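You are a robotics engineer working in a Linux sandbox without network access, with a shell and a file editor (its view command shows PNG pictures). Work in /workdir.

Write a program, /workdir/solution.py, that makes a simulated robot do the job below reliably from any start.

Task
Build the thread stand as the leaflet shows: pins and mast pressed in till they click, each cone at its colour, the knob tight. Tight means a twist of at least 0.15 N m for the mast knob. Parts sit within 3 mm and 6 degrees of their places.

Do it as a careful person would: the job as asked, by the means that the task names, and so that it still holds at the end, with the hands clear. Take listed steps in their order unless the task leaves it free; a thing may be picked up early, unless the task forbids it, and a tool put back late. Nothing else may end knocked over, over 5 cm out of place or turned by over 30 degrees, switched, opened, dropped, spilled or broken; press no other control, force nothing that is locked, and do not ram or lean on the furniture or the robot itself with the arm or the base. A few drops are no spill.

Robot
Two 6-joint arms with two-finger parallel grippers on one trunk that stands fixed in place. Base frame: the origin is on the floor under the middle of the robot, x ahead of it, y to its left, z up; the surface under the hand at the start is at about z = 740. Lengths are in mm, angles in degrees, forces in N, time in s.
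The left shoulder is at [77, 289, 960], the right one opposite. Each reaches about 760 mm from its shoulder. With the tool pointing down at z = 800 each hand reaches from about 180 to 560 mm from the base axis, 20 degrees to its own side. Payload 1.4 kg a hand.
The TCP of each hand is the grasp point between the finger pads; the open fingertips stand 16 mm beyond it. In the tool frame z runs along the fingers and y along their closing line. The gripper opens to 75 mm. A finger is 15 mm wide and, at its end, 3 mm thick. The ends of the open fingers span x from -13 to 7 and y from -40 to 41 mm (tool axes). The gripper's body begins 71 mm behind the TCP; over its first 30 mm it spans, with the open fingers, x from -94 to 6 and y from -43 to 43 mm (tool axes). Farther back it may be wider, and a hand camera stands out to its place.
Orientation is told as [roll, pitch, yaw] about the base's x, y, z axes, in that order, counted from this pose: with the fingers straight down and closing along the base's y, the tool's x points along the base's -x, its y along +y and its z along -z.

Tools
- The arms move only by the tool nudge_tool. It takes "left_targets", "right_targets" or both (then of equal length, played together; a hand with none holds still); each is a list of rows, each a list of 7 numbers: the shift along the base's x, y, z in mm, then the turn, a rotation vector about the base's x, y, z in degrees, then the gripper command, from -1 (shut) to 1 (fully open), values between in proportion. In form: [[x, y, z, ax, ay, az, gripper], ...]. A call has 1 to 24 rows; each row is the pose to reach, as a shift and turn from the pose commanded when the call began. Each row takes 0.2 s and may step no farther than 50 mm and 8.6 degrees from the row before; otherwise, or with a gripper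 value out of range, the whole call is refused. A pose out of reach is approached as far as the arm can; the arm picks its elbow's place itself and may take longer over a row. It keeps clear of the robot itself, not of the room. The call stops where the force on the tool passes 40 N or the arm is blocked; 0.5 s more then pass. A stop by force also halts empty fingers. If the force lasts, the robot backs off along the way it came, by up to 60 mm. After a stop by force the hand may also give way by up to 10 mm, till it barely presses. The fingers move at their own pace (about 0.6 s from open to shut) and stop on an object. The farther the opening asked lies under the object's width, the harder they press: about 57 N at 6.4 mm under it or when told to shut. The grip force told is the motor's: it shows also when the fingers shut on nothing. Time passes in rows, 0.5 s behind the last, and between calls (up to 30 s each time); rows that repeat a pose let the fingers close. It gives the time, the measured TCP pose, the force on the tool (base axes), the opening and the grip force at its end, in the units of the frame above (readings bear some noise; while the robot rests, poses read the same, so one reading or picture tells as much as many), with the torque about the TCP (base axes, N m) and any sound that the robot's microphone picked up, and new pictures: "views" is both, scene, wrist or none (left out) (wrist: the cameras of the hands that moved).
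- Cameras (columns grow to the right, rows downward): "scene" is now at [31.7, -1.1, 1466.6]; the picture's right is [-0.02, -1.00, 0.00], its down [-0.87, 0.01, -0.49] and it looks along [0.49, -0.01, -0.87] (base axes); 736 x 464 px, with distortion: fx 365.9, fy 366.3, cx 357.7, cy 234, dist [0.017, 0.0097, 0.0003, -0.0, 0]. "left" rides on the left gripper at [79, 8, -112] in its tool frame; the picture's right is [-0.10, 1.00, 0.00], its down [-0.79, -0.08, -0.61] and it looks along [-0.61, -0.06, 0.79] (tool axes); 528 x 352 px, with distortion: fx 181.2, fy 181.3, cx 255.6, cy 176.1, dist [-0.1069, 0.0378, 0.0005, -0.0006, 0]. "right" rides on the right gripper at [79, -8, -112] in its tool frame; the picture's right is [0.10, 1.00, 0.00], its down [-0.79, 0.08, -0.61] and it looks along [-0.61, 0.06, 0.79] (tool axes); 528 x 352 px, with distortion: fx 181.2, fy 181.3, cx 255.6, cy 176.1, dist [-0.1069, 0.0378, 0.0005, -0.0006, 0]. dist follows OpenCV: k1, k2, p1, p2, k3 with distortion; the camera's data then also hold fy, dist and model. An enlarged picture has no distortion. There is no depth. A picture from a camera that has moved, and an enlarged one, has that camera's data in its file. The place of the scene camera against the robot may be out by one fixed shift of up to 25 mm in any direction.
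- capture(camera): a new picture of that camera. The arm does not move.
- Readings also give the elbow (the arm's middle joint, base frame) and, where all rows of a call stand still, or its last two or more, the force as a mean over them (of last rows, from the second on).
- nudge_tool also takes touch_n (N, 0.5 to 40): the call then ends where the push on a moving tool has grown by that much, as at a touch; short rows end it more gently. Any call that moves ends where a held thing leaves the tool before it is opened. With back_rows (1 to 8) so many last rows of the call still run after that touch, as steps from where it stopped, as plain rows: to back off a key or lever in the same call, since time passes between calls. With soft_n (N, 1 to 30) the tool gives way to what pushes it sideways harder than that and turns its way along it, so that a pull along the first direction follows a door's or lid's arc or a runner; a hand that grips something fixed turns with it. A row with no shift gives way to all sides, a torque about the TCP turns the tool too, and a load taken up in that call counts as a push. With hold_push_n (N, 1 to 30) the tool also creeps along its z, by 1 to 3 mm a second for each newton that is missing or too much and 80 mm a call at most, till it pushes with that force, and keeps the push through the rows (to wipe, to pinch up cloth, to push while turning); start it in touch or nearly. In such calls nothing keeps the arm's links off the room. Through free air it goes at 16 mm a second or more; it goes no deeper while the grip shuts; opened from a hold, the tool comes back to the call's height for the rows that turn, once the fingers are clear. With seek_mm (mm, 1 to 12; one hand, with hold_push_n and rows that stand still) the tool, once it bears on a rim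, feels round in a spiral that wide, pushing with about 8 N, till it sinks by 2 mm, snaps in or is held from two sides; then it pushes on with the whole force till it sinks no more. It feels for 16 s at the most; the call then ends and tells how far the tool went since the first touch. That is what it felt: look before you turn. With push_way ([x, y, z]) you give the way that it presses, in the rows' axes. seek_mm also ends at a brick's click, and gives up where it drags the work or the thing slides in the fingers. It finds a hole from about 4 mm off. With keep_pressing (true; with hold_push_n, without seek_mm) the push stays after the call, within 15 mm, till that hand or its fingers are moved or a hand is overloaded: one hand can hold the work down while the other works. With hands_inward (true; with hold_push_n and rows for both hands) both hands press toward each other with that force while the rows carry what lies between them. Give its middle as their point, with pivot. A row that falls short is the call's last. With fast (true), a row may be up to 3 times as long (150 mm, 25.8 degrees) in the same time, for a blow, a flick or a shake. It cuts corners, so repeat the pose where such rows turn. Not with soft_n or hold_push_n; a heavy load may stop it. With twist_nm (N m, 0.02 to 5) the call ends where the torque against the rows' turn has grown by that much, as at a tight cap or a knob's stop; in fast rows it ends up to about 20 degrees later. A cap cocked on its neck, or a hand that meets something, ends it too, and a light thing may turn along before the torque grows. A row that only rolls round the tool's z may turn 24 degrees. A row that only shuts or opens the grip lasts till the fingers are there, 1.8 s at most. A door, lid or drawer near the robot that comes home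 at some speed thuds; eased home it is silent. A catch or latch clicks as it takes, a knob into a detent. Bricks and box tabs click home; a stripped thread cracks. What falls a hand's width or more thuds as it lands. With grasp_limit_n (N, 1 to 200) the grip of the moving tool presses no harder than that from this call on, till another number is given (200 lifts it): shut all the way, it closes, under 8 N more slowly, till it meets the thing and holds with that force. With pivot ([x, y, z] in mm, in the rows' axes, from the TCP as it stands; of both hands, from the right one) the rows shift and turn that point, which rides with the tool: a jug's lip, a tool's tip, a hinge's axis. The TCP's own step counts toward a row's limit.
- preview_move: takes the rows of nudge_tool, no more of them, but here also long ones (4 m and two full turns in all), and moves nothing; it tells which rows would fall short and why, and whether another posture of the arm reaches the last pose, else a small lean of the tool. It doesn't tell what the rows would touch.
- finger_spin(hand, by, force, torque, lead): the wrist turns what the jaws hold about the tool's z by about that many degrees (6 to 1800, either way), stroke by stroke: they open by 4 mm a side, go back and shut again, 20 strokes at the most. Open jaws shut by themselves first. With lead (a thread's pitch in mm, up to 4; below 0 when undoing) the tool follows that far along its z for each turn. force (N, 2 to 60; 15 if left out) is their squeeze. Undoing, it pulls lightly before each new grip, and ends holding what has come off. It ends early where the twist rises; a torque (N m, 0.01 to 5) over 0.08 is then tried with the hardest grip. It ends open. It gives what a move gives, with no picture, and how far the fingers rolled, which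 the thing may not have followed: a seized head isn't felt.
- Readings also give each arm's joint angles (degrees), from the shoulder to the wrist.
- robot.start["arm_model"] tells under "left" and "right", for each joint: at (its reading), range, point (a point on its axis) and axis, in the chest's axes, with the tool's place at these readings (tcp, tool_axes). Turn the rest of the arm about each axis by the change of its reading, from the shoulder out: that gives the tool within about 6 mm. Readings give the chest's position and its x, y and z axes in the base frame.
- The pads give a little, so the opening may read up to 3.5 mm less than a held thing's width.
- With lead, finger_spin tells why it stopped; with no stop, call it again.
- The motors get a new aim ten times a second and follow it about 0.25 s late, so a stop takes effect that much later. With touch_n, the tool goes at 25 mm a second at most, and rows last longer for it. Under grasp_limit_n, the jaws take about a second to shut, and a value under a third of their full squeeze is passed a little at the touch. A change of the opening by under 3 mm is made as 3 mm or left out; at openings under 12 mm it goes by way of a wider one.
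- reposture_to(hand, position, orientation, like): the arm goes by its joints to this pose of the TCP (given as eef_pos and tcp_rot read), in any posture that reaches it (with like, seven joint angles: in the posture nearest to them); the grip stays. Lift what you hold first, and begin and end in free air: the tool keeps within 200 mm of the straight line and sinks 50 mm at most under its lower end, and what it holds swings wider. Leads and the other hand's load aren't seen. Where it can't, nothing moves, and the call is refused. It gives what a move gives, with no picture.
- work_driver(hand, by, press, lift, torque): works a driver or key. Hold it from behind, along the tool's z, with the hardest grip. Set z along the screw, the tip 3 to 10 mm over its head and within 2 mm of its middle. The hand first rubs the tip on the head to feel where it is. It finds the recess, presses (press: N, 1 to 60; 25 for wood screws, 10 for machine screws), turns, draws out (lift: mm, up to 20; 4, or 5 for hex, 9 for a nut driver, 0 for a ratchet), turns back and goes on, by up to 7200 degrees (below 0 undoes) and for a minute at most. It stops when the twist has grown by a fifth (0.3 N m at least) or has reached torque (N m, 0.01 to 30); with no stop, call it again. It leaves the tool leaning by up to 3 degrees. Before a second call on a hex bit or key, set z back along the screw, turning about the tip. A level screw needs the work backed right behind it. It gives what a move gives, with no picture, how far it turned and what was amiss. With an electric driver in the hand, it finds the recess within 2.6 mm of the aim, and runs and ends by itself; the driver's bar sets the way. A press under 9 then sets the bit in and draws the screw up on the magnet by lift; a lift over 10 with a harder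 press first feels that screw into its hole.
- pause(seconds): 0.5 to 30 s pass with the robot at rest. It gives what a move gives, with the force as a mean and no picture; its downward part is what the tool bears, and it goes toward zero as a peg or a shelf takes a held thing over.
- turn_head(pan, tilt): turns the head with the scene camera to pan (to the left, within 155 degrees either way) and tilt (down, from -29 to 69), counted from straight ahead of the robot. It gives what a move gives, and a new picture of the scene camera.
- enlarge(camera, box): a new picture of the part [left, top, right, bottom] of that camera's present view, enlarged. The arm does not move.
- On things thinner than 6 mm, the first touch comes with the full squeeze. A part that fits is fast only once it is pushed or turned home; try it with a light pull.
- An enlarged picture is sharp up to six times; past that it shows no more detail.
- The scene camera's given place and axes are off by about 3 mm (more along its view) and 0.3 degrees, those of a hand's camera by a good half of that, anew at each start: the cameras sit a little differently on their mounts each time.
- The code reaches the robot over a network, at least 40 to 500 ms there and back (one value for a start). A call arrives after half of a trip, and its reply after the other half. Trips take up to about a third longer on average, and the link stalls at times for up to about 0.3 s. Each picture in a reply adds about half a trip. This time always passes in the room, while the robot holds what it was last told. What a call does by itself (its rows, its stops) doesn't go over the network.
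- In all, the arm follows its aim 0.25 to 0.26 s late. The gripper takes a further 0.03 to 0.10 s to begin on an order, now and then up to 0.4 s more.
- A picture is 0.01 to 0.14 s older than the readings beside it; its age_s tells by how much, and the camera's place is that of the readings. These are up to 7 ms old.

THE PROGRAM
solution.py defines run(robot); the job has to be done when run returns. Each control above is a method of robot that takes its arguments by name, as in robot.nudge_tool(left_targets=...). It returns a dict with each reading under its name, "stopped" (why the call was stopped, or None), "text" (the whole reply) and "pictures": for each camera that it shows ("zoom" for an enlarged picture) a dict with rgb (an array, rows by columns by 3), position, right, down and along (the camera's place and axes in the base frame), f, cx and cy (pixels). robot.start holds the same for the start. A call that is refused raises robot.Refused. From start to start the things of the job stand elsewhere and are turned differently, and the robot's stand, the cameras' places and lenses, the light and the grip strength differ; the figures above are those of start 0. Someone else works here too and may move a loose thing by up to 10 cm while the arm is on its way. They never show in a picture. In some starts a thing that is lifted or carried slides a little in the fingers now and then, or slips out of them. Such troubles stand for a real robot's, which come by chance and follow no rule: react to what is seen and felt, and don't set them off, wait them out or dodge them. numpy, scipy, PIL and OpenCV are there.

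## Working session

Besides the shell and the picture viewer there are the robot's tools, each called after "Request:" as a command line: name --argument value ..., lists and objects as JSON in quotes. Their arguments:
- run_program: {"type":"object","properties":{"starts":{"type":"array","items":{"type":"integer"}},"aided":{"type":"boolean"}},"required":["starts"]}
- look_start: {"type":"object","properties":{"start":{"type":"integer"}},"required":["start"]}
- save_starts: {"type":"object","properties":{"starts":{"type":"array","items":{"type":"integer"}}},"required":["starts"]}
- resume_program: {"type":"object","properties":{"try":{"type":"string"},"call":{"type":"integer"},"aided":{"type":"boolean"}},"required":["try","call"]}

Start 0 reads:
time: 0.0
left_eef_pos: [320.3, 98.2, 972.6]
left_tcp_rot: [0.0, -0.4, -0.6]
left_force: [0.6, 0.0, 0.1]
left_ft_torque: [0.01, -0.05, 0.0]
left_gripper_width: 74.9
left_grip_force: 0.0
left_joint angles: [33.7, 20.3, 0.0, 82.1, 77.2, 90.2, 33.1]
left_elbow: [153.0, 237.9, 1207.9]
right_eef_pos: [251.0, -469.0, 1021.7]
right_tcp_rot: [-0.5, 0.0, -0.5]
right_force: [-0.1, -0.2, 0.0]
right_ft_torque: [0.02, -0.01, 0.0]
right_gripper_width: 74.9
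right_grip_force: 0.0
right_joint angles: [-35.5, 4.1, 0.0, 90.8, 84.7, 90.4, -35.1]
right_elbow: [91.9, -323.2, 1222.9]
chest position: [0.0, -0.2, 959.9]
chest axes: [[1.0, -0.0002, 0.0], [0.0002, 1.0, 0.0], [0.0, 0.0, 1.0]]
head pan, tilt: [-0.9, 61.0]
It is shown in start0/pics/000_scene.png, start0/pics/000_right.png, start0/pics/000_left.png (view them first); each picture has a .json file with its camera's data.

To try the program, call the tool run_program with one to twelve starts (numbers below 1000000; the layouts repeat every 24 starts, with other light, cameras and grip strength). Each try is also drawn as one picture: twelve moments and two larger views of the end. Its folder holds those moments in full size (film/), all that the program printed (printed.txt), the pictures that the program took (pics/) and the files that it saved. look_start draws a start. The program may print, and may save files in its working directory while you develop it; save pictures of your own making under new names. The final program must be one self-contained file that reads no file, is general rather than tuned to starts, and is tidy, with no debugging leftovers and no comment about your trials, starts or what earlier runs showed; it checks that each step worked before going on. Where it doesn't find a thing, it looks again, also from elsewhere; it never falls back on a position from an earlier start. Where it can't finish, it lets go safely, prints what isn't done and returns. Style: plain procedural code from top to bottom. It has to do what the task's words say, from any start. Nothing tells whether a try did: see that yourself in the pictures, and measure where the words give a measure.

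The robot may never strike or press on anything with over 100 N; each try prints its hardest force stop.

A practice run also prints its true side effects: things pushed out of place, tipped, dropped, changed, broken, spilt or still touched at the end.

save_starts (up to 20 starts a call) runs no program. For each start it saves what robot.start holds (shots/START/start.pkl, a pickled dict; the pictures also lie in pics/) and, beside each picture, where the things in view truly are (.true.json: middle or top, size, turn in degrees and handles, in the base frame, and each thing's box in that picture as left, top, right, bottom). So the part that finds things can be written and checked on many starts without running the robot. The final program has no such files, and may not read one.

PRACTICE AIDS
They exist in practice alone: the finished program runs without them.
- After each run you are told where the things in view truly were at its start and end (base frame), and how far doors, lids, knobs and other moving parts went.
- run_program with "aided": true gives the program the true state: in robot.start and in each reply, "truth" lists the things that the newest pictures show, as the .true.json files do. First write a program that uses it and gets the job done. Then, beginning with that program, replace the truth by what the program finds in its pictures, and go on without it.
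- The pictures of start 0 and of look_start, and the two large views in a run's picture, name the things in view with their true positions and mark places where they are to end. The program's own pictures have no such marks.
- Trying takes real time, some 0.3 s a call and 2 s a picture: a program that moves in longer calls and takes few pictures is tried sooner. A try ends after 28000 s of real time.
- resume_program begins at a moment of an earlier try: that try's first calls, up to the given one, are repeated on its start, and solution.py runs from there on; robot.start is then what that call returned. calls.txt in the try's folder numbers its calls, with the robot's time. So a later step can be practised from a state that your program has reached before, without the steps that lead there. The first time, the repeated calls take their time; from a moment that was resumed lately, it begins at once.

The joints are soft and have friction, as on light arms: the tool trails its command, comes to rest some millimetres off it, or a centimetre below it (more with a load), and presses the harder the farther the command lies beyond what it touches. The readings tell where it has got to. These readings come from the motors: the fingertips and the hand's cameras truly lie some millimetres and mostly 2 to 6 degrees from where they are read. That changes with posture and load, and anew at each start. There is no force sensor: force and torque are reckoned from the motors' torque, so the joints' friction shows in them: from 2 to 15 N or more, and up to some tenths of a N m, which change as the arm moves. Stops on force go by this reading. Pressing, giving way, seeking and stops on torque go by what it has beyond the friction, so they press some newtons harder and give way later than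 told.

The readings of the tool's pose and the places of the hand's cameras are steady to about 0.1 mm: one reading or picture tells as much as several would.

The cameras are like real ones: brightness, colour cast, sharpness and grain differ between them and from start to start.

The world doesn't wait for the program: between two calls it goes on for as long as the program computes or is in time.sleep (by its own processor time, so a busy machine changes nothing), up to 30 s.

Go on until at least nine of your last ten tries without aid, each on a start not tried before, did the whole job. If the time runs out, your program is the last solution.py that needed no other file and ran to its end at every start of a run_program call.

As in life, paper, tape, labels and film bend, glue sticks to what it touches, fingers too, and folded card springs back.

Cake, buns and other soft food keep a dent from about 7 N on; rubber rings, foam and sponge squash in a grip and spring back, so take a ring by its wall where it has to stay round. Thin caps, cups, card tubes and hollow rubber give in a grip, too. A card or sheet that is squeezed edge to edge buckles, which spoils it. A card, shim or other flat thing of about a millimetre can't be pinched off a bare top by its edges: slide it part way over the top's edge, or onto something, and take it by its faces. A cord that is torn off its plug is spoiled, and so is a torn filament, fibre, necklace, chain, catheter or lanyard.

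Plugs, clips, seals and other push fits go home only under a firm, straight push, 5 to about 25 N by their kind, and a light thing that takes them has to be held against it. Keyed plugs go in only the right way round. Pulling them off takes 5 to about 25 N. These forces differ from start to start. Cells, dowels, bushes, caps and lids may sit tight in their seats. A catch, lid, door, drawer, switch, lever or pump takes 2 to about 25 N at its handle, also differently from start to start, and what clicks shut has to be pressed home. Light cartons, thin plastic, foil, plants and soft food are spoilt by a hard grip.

```bash
cd /workdir; ls -laR . | head -50; nproc; free -g; python3 -V; python3 -c "import cv2, numpy, scipy; print(cv2.__version__, numpy.__version__, scipy.__version__)"
```

```text
.:
total 16
drwxr-xr-x  4 agent agent 4096 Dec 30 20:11 .
drwxr-xr-x 22 root  root  4096 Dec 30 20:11 ..
drwxr-xr-x  2 agent agent 4096 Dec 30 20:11 pics
drwxr-xr-x  3 agent agent 4096 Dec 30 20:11 start0

./pics:
total 8
drwxr-xr-x 2 agent agent 4096 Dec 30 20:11 .
drwxr-xr-x 4 agent agent 4096 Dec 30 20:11 ..

./start0:
total 12
drwxr-xr-x 3 agent agent 4096 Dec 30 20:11 .
drwxr-xr-x 4 agent agent 4096 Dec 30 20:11 ..
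drwxr-xr-x 2 agent agent 4096 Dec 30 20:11 pics

./start0/pics:
total 960
drwxr-xr-x 2 agent agent   4096 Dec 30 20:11 .
drwxr-xr-x 3 agent agent   4096 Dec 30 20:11 ..
-rw-r--r-- 1 agent agent    276 Jan  1  1970 000_left.json
-rw-r--r-- 1 agent agent 240138 Jan  1  1970 000_left.png
-rw-r--r-- 1 agent agent    273 Jan  1  1970 000_right.json
-rw-r--r-- 1 agent agent 245944 Jan  1  1970 000_right.png
-rw-r--r-- 1 agent agent    269 Jan  1  1970 000_scene.json
-rw-r--r-- 1 agent agent 467584 Jan  1  1970 000_scene.png
2
               total        used        free      shared  buff/cache   available
Mem:               3           0           3           0           0           3
Swap:              0           0           0
Python 3.13.15
4.12.0 2.3.5 1.16.1
```

View /workdir/start0/pics/000_scene.png

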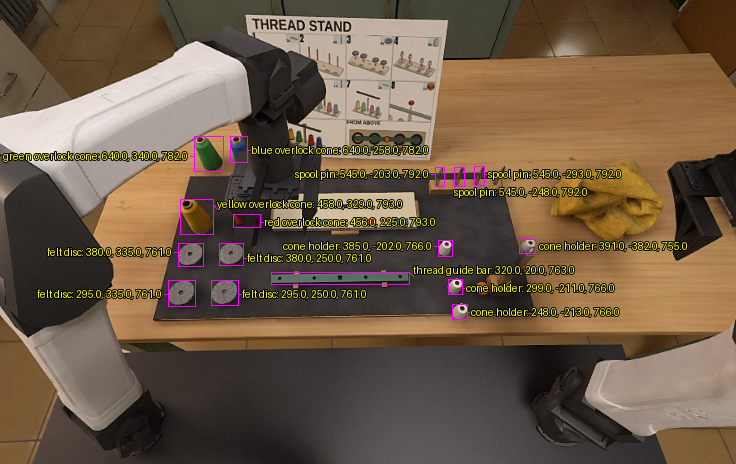

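View /workdir/start0/pics/000_left.png

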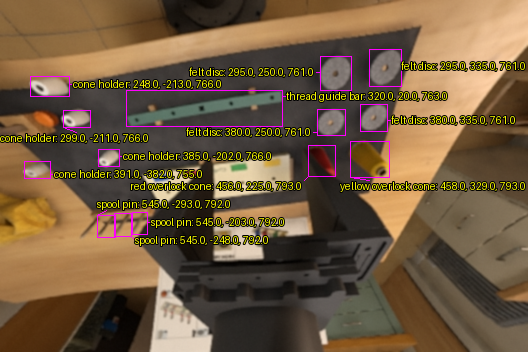

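View /workdir/start0/pics/000_right.png

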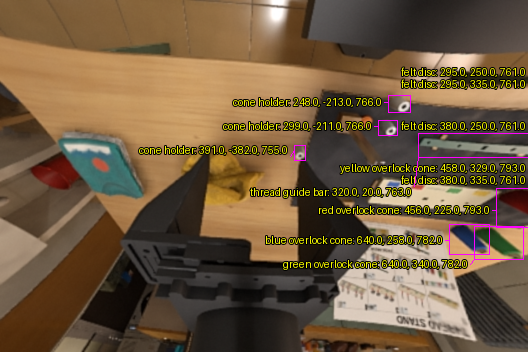

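Request:
save_starts --starts '[0,1,2,3,4,5,6,7,8,9,10,11]'

```text
shots/0: start.pkl, pics/000_scene.true.json, pics/000_right.true.json, pics/000_left.true.json
shots/1: start.pkl, pics/000_scene.true.json, pics/000_right.true.json, pics/000_left.true.json
shots/2: start.pkl, pics/000_scene.true.json, pics/000_right.true.json, pics/000_left.true.json
shots/3: start.pkl, pics/000_scene.true.json, pics/000_right.true.json, pics/000_left.true.json
shots/4: start.pkl, pics/000_scene.true.json, pics/000_right.true.json, pics/000_left.true.json
shots/5: start.pkl, pics/000_scene.true.json, pics/000_right.true.json, pics/000_left.true.json
shots/6: start.pkl, pics/000_scene.true.json, pics/000_right.true.json, pics/000_left.true.json
shots/7: start.pkl, pics/000_scene.true.json, pics/000_right.true.json, pics/000_left.true.json
shots/8: start.pkl, pics/000_scene.true.json, pics/000_right.true.json, pics/000_left.true.json
shots/9: start.pkl, pics/000_scene.true.json, pics/000_right.true.json, pics/000_left.true.json
shots/10: start.pkl, pics/000_scene.true.json, pics/000_right.true.json, pics/000_left.true.json
shots/11: start.pkl, pics/000_scene.true.json, pics/000_right.true.json, pics/000_left.true.json
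```

```bash
cd /workdir; cat start0/pics/*.json; ls -R shots | head -30
```

```text
{"position": [241.4, 107.1, 1084.3], "right": [0.1085, 0.9942, -0.0011], "down": [0.7809, -0.0845, 0.619], "along": [0.6152, -0.0679, -0.7854], "f": 181.2, "cx": 255.6, "cy": 176.1, "fy": 181.3, "dist": [-0.1069, 0.0378, 0.0005, -0.0006, 0], "model": "radial", "age_s": 0.043}{"position": [171.1, -475.7, 1133.9], "right": [-0.089, 0.996, -0.01], "down": [0.7867, 0.0764, 0.6127], "along": [0.6109, 0.0467, -0.7903], "f": 181.2, "cx": 255.6, "cy": 176.1, "fy": 181.3, "dist": [-0.1069, 0.0378, 0.0005, -0.0006, 0], "model": "radial", "age_s": 0.048}{"position": [31.7, -1.1, 1466.6], "right": [-0.0151, -0.9999, 0.0], "down": [-0.8742, 0.0132, -0.4854], "along": [0.4854, -0.0073, -0.8743], "f": 365.9, "cx": 357.7, "cy": 234.0, "fy": 366.3, "dist": [0.017, 0.0097, 0.0003, -0.0, 0], "model": "radial", "age_s": 0.042}shots:
0
1
10
11
2
3
4
5
6
7
8
9

shots/0:
pics
start.pkl

shots/0/pics:
000_left.json
000_left.png
000_left.true.json
000_right.json
000_right.png
000_right.true.json
000_scene.json
000_scene.png
000_scene.true.json

shots/1:
```

```bash
cd /workdir; cat shots/0/pics/000_scene.true.json; echo; python3 -c "
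import pickle
d=pickle.load(open('shots/0/start.pkl','rb'))
for k,v in d.items():
    if k=='pictures':
        for c,p in v.items(): print(c,{a:(b if a!='rgb' else b.shape) for a,b in p.items()})
    else: print(k,repr(v))
"
```

```text
{"time_s": 0.0, "things": [{"name": "felt disc", "centre": [380.0, 335.0, 761.0], "size": [50.0, 48.0, 5.0], "yaw": -90.0, "tilt": 0, "foot_top_z": [759.0, 764.0], "box": [178, 243, 203, 266]}, {"name": "cone holder", "centre": [385.0, -202.0, 766.0], "size": [25.0, 25.0, 30.0], "yaw": 66.0, "tilt": 0, "foot_top_z": [751.0, 781.0], "box": [438, 240, 452, 256]}, {"name": "yellow overlock cone", "centre": [458.0, 329.0, 793.0], "size": [48.0, 48.0, 85.0], "yaw": -73.0, "tilt": 0, "foot_top_z": [751.0, 836.0], "box": [180, 199, 213, 234]}, {"name": "felt disc", "centre": [380.0, 250.0, 761.0], "size": [50.0, 48.0, 5.0], "yaw": -90.0, "tilt": 0, "foot_top_z": [759.0, 764.0], "box": [219, 243, 243, 265]}, {"name": "cone holder", "centre": [391.0, -382.0, 755.0], "size": [25.0, 25.0, 30.0], "yaw": -22.0, "tilt": 0, "foot_top_z": [740.0, 770.0], "box": [519, 239, 535, 253]}, {"name": "green overlock cone", "centre": [640.0, 340.0, 782.0], "size": [48.0, 48.0, 85.0], "yaw": 162.0, "tilt": 0, "foot_top_z": [740.0, 825.0], "box": [194, 136, 223, 171]}, {"name": "felt disc", "centre": [295.0, 335.0, 761.0], "size": [50.0, 48.0, 5.0], "yaw": -90.0, "tilt": 0, "foot_top_z": [759.0, 764.0], "box": [168, 280, 195, 306]}, {"name": "cone holder", "centre": [299.0, -211.0, 766.0], "size": [25.0, 25.0, 30.0], "yaw": -110.0, "tilt": 0, "foot_top_z": [751.0, 781.0], "box": [448, 279, 462, 294]}, {"name": "red overlock cone", "centre": [456.0, 225.0, 793.0], "size": [48.0, 48.0, 85.0], "yaw": 18.0, "tilt": 0, "foot_top_z": [751.0, 836.0], "box": [233, 214, 260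, 227]}, {"name": "felt disc", "centre": [295.0, 250.0, 761.0], "size": [50.0, 48.0, 5.0], "yaw": -90.0, "tilt": 0, "foot_top_z": [759.0, 764.0], "box": [211, 280, 238, 305]}, {"name": "cone holder", "centre": [248.0, -213.0, 766.0], "size": [25.0, 25.0, 30.0], "yaw": 172.0, "tilt": 0, "foot_top_z": [751.0, 781.0], "box": [452, 304, 467, 319]}, {"name": "blue overlock cone", "centre": [640.0, 258.0, 782.0], "size": [48.0, 48.0, 85.0], "yaw": 178.0, "tilt": 0, "foot_top_z": [740.0, 825.0], "box": [230, 136, 247, 162]}, {"name": "thread guide bar", "centre": [320.0, 20.0, 763.0], "size": [276.0, 18.0, 8.0], "yaw": -90.0, "tilt": 0, "foot_top_z": [759.0, 767.0], "box": [271, 272, 409, 284]}, {"name": "spool pin", "centre": [545.0, -203.0, 792.0], "size": [8.0, 8.0, 82.0], "yaw": -90.0, "tilt": 0, "foot_top_z": [751.0, 833.0], "box": [435, 167, 444, 186]}, {"name": "spool pin", "centre": [545.0, -248.0, 792.0], "size": [8.0, 8.0, 82.0], "yaw": -90.0, "tilt": 0, "foot_top_z": [751.0, 833.0], "box": [454, 167, 464, 186]}, {"name": "spool pin", "centre": [545.0, -293.0, 792.0], "size": [8.0, 8.0, 82.0], "yaw": -90.0, "tilt": 0, "foot_top_z": [751.0, 833.0], "box": [474, 166, 484, 185]}]}
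stopped None
text 'time: 0.0\nleft_eef_pos: [320.3, 98.2, 972.6]\nleft_tcp_rot: [0.0, -0.4, -0.6]\nleft_force: [0.6, 0.0, 0.1]\nleft_ft_torque: [0.01, -0.05, 0.0]\nleft_gripper_width: 74.9\nleft_grip_force: 0.0\nleft_joint angles: [33.7, 20.3, 0.0, 82.1, 77.2, 90.2, 33.1]\nleft_elbow: [153.0, 237.9, 1207.9]\nright_eef_pos: [251.0, -469.0, 1021.7]\nright_tcp_rot: [-0.5, 0.0, -0.5]\nright_force: [-0.1, -0.2, 0.0]\nright_ft_torque: [0.02, -0.01, 0.0]\nright_gripper_width: 74.9\nright_grip_force: 0.0\nright_joint angles: [-35.5, 4.1, 0.0, 90.8, 84.7, 90.4, -35.1]\nright_elbow: [91.9, -323.2, 1222.9]\nchest position: [0.0, -0.2, 959.9]\nchest axes: [[1.0, -0.0002, 0.0], [0.0002, 1.0, 0.0], [0.0, 0.0, 1.0]]\nhead pan, tilt: [-0.9, 61.0]'
time 0.0
left_eef_pos [320.3, 98.2, 972.6]
left_tcp_rot [0.0, -0.4, -0.6]
left_force [0.6, 0.0, 0.1]
left_ft_torque [0.01, -0.05, 0.0]
left_gripper_width 74.9
left_grip_force 0.0
left_joint angles [33.7, 20.3, 0.0, 82.1, 77.2, 90.2, 33.1]
left_elbow [153.0, 237.9, 1207.9]
right_eef_pos [251.0, -469.0, 1021.7]
right_tcp_rot [-0.5, 0.0, -0.5]
right_force [-0.1, -0.2, 0.0]
right_ft_torque [0.02, -0.01, 0.0]
right_gripper_width 74.9
right_grip_force 0.0
right_joint angles [-35.5, 4.1, 0.0, 90.8, 84.7, 90.4, -35.1]
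right_elbow [91.9, -323.2, 1222.9]
chest position [0.0, -0.2, 959.9]
chest axes [[1.0, -0.0002, 0.0], [0.0002, 1.0, 0.0], [0.0, 0.0, 1.0]]
head pan, tilt [-0.9, 61.0]
scene {'position': array([ 3.1700e+01, -1.1000e+00,  1.4666e+03]), 'right': array([-0.0151, -0.9999,  0.    ]), 'down': array([-0.8742,  0.0132, -0.4854]), 'along': array([ 0.4854, -0.0073, -0.8743]), 'f': 365.9, 'cx': 357.7, 'cy': 234.0, 'fy': 366.3, 'dist': array([ 0.017 ,  0.0097,  0.0003, -0.    ,  0.    ]), 'model': 'radial', 'age_s': 0.042, 'rgb': (464, 736, 3)}
right {'position': array([ 171.1, -475.7, 1133.9]), 'right': array([-0.089,  0.996, -0.01 ]), 'down': array([0.7867, 0.0764, 0.6127]), 'along': array([ 0.6109,  0.0467, -0.7903]), 'f': 181.2, 'cx': 255.6, 'cy': 176.1, 'fy': 181.3, 'dist': array([-0.1069,  0.0378,  0.0005, -0.0006,  0.    ]), 'model': 'radial', 'age_s': 0.048, 'rgb': (352, 528, 3)}
left {'position': array([ 241.4,  107.1, 1084.3]), 'right': array([ 0.1085,  0.9942, -0.0011]), 'down': array([ 0.7809, -0.0845,  0.619 ]), 'along': array([ 0.6152, -0.0679, -0.7854]), 'f': 181.2, 'cx': 255.6, 'cy': 176.1, 'fy': 181.3, 'dist': array([-0.1069,  0.0378,  0.0005, -0.0006,  0.    ]), 'model': 'radial', 'age_s': 0.043, 'rgb': (352, 528, 3)}
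arm_model {'left': {'at': [33.7, 20.32, 0.01, 82.14, 77.16, 90.22, 33.1], 'range': [[-148.0, 173.0], [-88.0, 118.0], [0.0, 0.0], [2.0, 175.0], [-88.0, 88.0], [2.0, 178.0], [-118.0, 118.0]], 'point': [[60.0, 300.0, -40.9], [76.6, 288.9, 0.0], [76.6, 288.9, 0.0], [152.9, 238.0, 247.6], [362.7, 98.1, 253.3], [396.0, 75.9, 179.6], [363.4, 97.8, 144.0]], 'axis': [[0.0, 0.0, -1.0], [0.5548, 0.832, 0.0], [0.0, 0.0, 0.0], [0.5548, 0.832, 0.0], [0.5548, 0.832, 0.0], [0.832, -0.5548, 0.0066], [-0.0077, 0.0005, 1.0]], 'slides': [False, False, False, False, False, False, False], 'tcp': [320.4, 98.2, 12.7], 'tool_axes': [[-0.9999, 0.0103, -0.0077], [0.0103, 0.9999, -0.0004], [0.0077, -0.0005, -1.0]]}, 'right': {'at': [-35.53, 4.15, 0.0, 90.79, 84.75, 90.36, -35.07], 'range': [[-148.0, 173.0], [-88.0, 118.0], [0.0, 0.0], [2.0, 175.0], [-88.0, 88.0], [2.0, 178.0], [-118.0, 118.0]], 'point': [[60.0, -300.0, -40.9], [76.3, -311.6, 0.0], [76.3, -311.6, 0.0], [91.8, -322.7, 263.3], [294.7, -467.5, 302.0], [327.1, -490.8, 228.2], [295.0, -468.1, 192.7]], 'axis': [[0.0, 0.0, 1.0], [0.5812, 0.8138, 0.0], [0.0, 0.0, 0.0], [0.5812, 0.8138, 0.0], [0.5812, 0.8138, 0.0], [-0.8138, 0.5811, -0.0054], [0.0007, -0.0083, -1.0]], 'slides': [False, False, False, False, False, False, False], 'tcp': [251.1, -468.8, 61.7], 'tool_axes': [[-1.0, 0.0081, -0.0008], [0.0081, 0.9999, -0.0083], [0.0007, -0.0083, -1.0]]}}
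```

Request:
save_starts --starts '[12,13,14,15,16,17,18,19,20,21,22,23]'

```text
shots/12: start.pkl, pics/000_scene.true.json, pics/000_right.true.json, pics/000_left.true.json
shots/13: start.pkl, pics/000_scene.true.json, pics/000_right.true.json, pics/000_left.true.json
shots/14: start.pkl, pics/000_scene.true.json, pics/000_right.true.json, pics/000_left.true.json
shots/15: start.pkl, pics/000_scene.true.json, pics/000_right.true.json, pics/000_left.true.json
shots/16: start.pkl, pics/000_scene.true.json, pics/000_right.true.json, pics/000_left.true.json
shots/17: start.pkl, pics/000_scene.true.json, pics/000_right.true.json, pics/000_left.true.json
shots/18: start.pkl, pics/000_scene.true.json, pics/000_right.true.json, pics/000_left.true.json
shots/19: start.pkl, pics/000_scene.true.json, pics/000_right.true.json, pics/000_left.true.json
shots/20: start.pkl, pics/000_scene.true.json, pics/000_right.true.json, pics/000_left.true.json
shots/21: start.pkl, pics/000_scene.true.json, pics/000_right.true.json, pics/000_left.true.json
shots/22: start.pkl, pics/000_scene.true.json, pics/000_right.true.json, pics/000_left.true.json
shots/23: start.pkl, pics/000_scene.true.json, pics/000_right.true.json, pics/000_left.true.json
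```

```bash
cd /workdir; mkdir -p dev; cat > dev/mont.py <<'E'
import sys,cv2,numpy as np
def mont(files,cols,out,scale=1.0,labels=None):
    ims=[]
    for i,f in enumerate(files):
        im=cv2.imread(f) if isinstance(f,str) else f.copy()
        if scale!=1: im=cv2.resize(im,None,fx=scale,fy=scale,interpolation=cv2.INTER_AREA if scale<1 else cv2.INTER_CUBIC)
        if labels: cv2.putText(im,str(labels[i]),(5,18),0,0.6,(0,255,255),2)
        ims.append(im)
    h=max(i.shape[0] for i in ims);w=max(i.shape[1] for i in ims)
    rows=(len(ims)+cols-1)//cols
    M=np.zeros((rows*h,cols*w,3),np.uint8)
    for i,im in enumerate(ims):
        M[i//cols*h:i//cols*h+im.shape[0],i%cols*w:i%cols*w+im.shape[1]]=im
    cv2.imwrite(out,M)
if __name__=='__main__':
    mont(sys.argv[4:],int(sys.argv[2]),sys.argv[1],float(sys.argv[3]),[f.split('/')[-1][:-4] for f in sys.argv[4:]])
E
python3 -c "
import sys; sys.path.insert(0,'dev')
from mont import mont
for k in range(4):
    r=range(k*6,k*6+6)
    mont([f'shots/{i}/pics/000_scene.png' for i in r],2,f'dev/m{k}.png',1.0,list(r))
"
```

```text
(no output)
```

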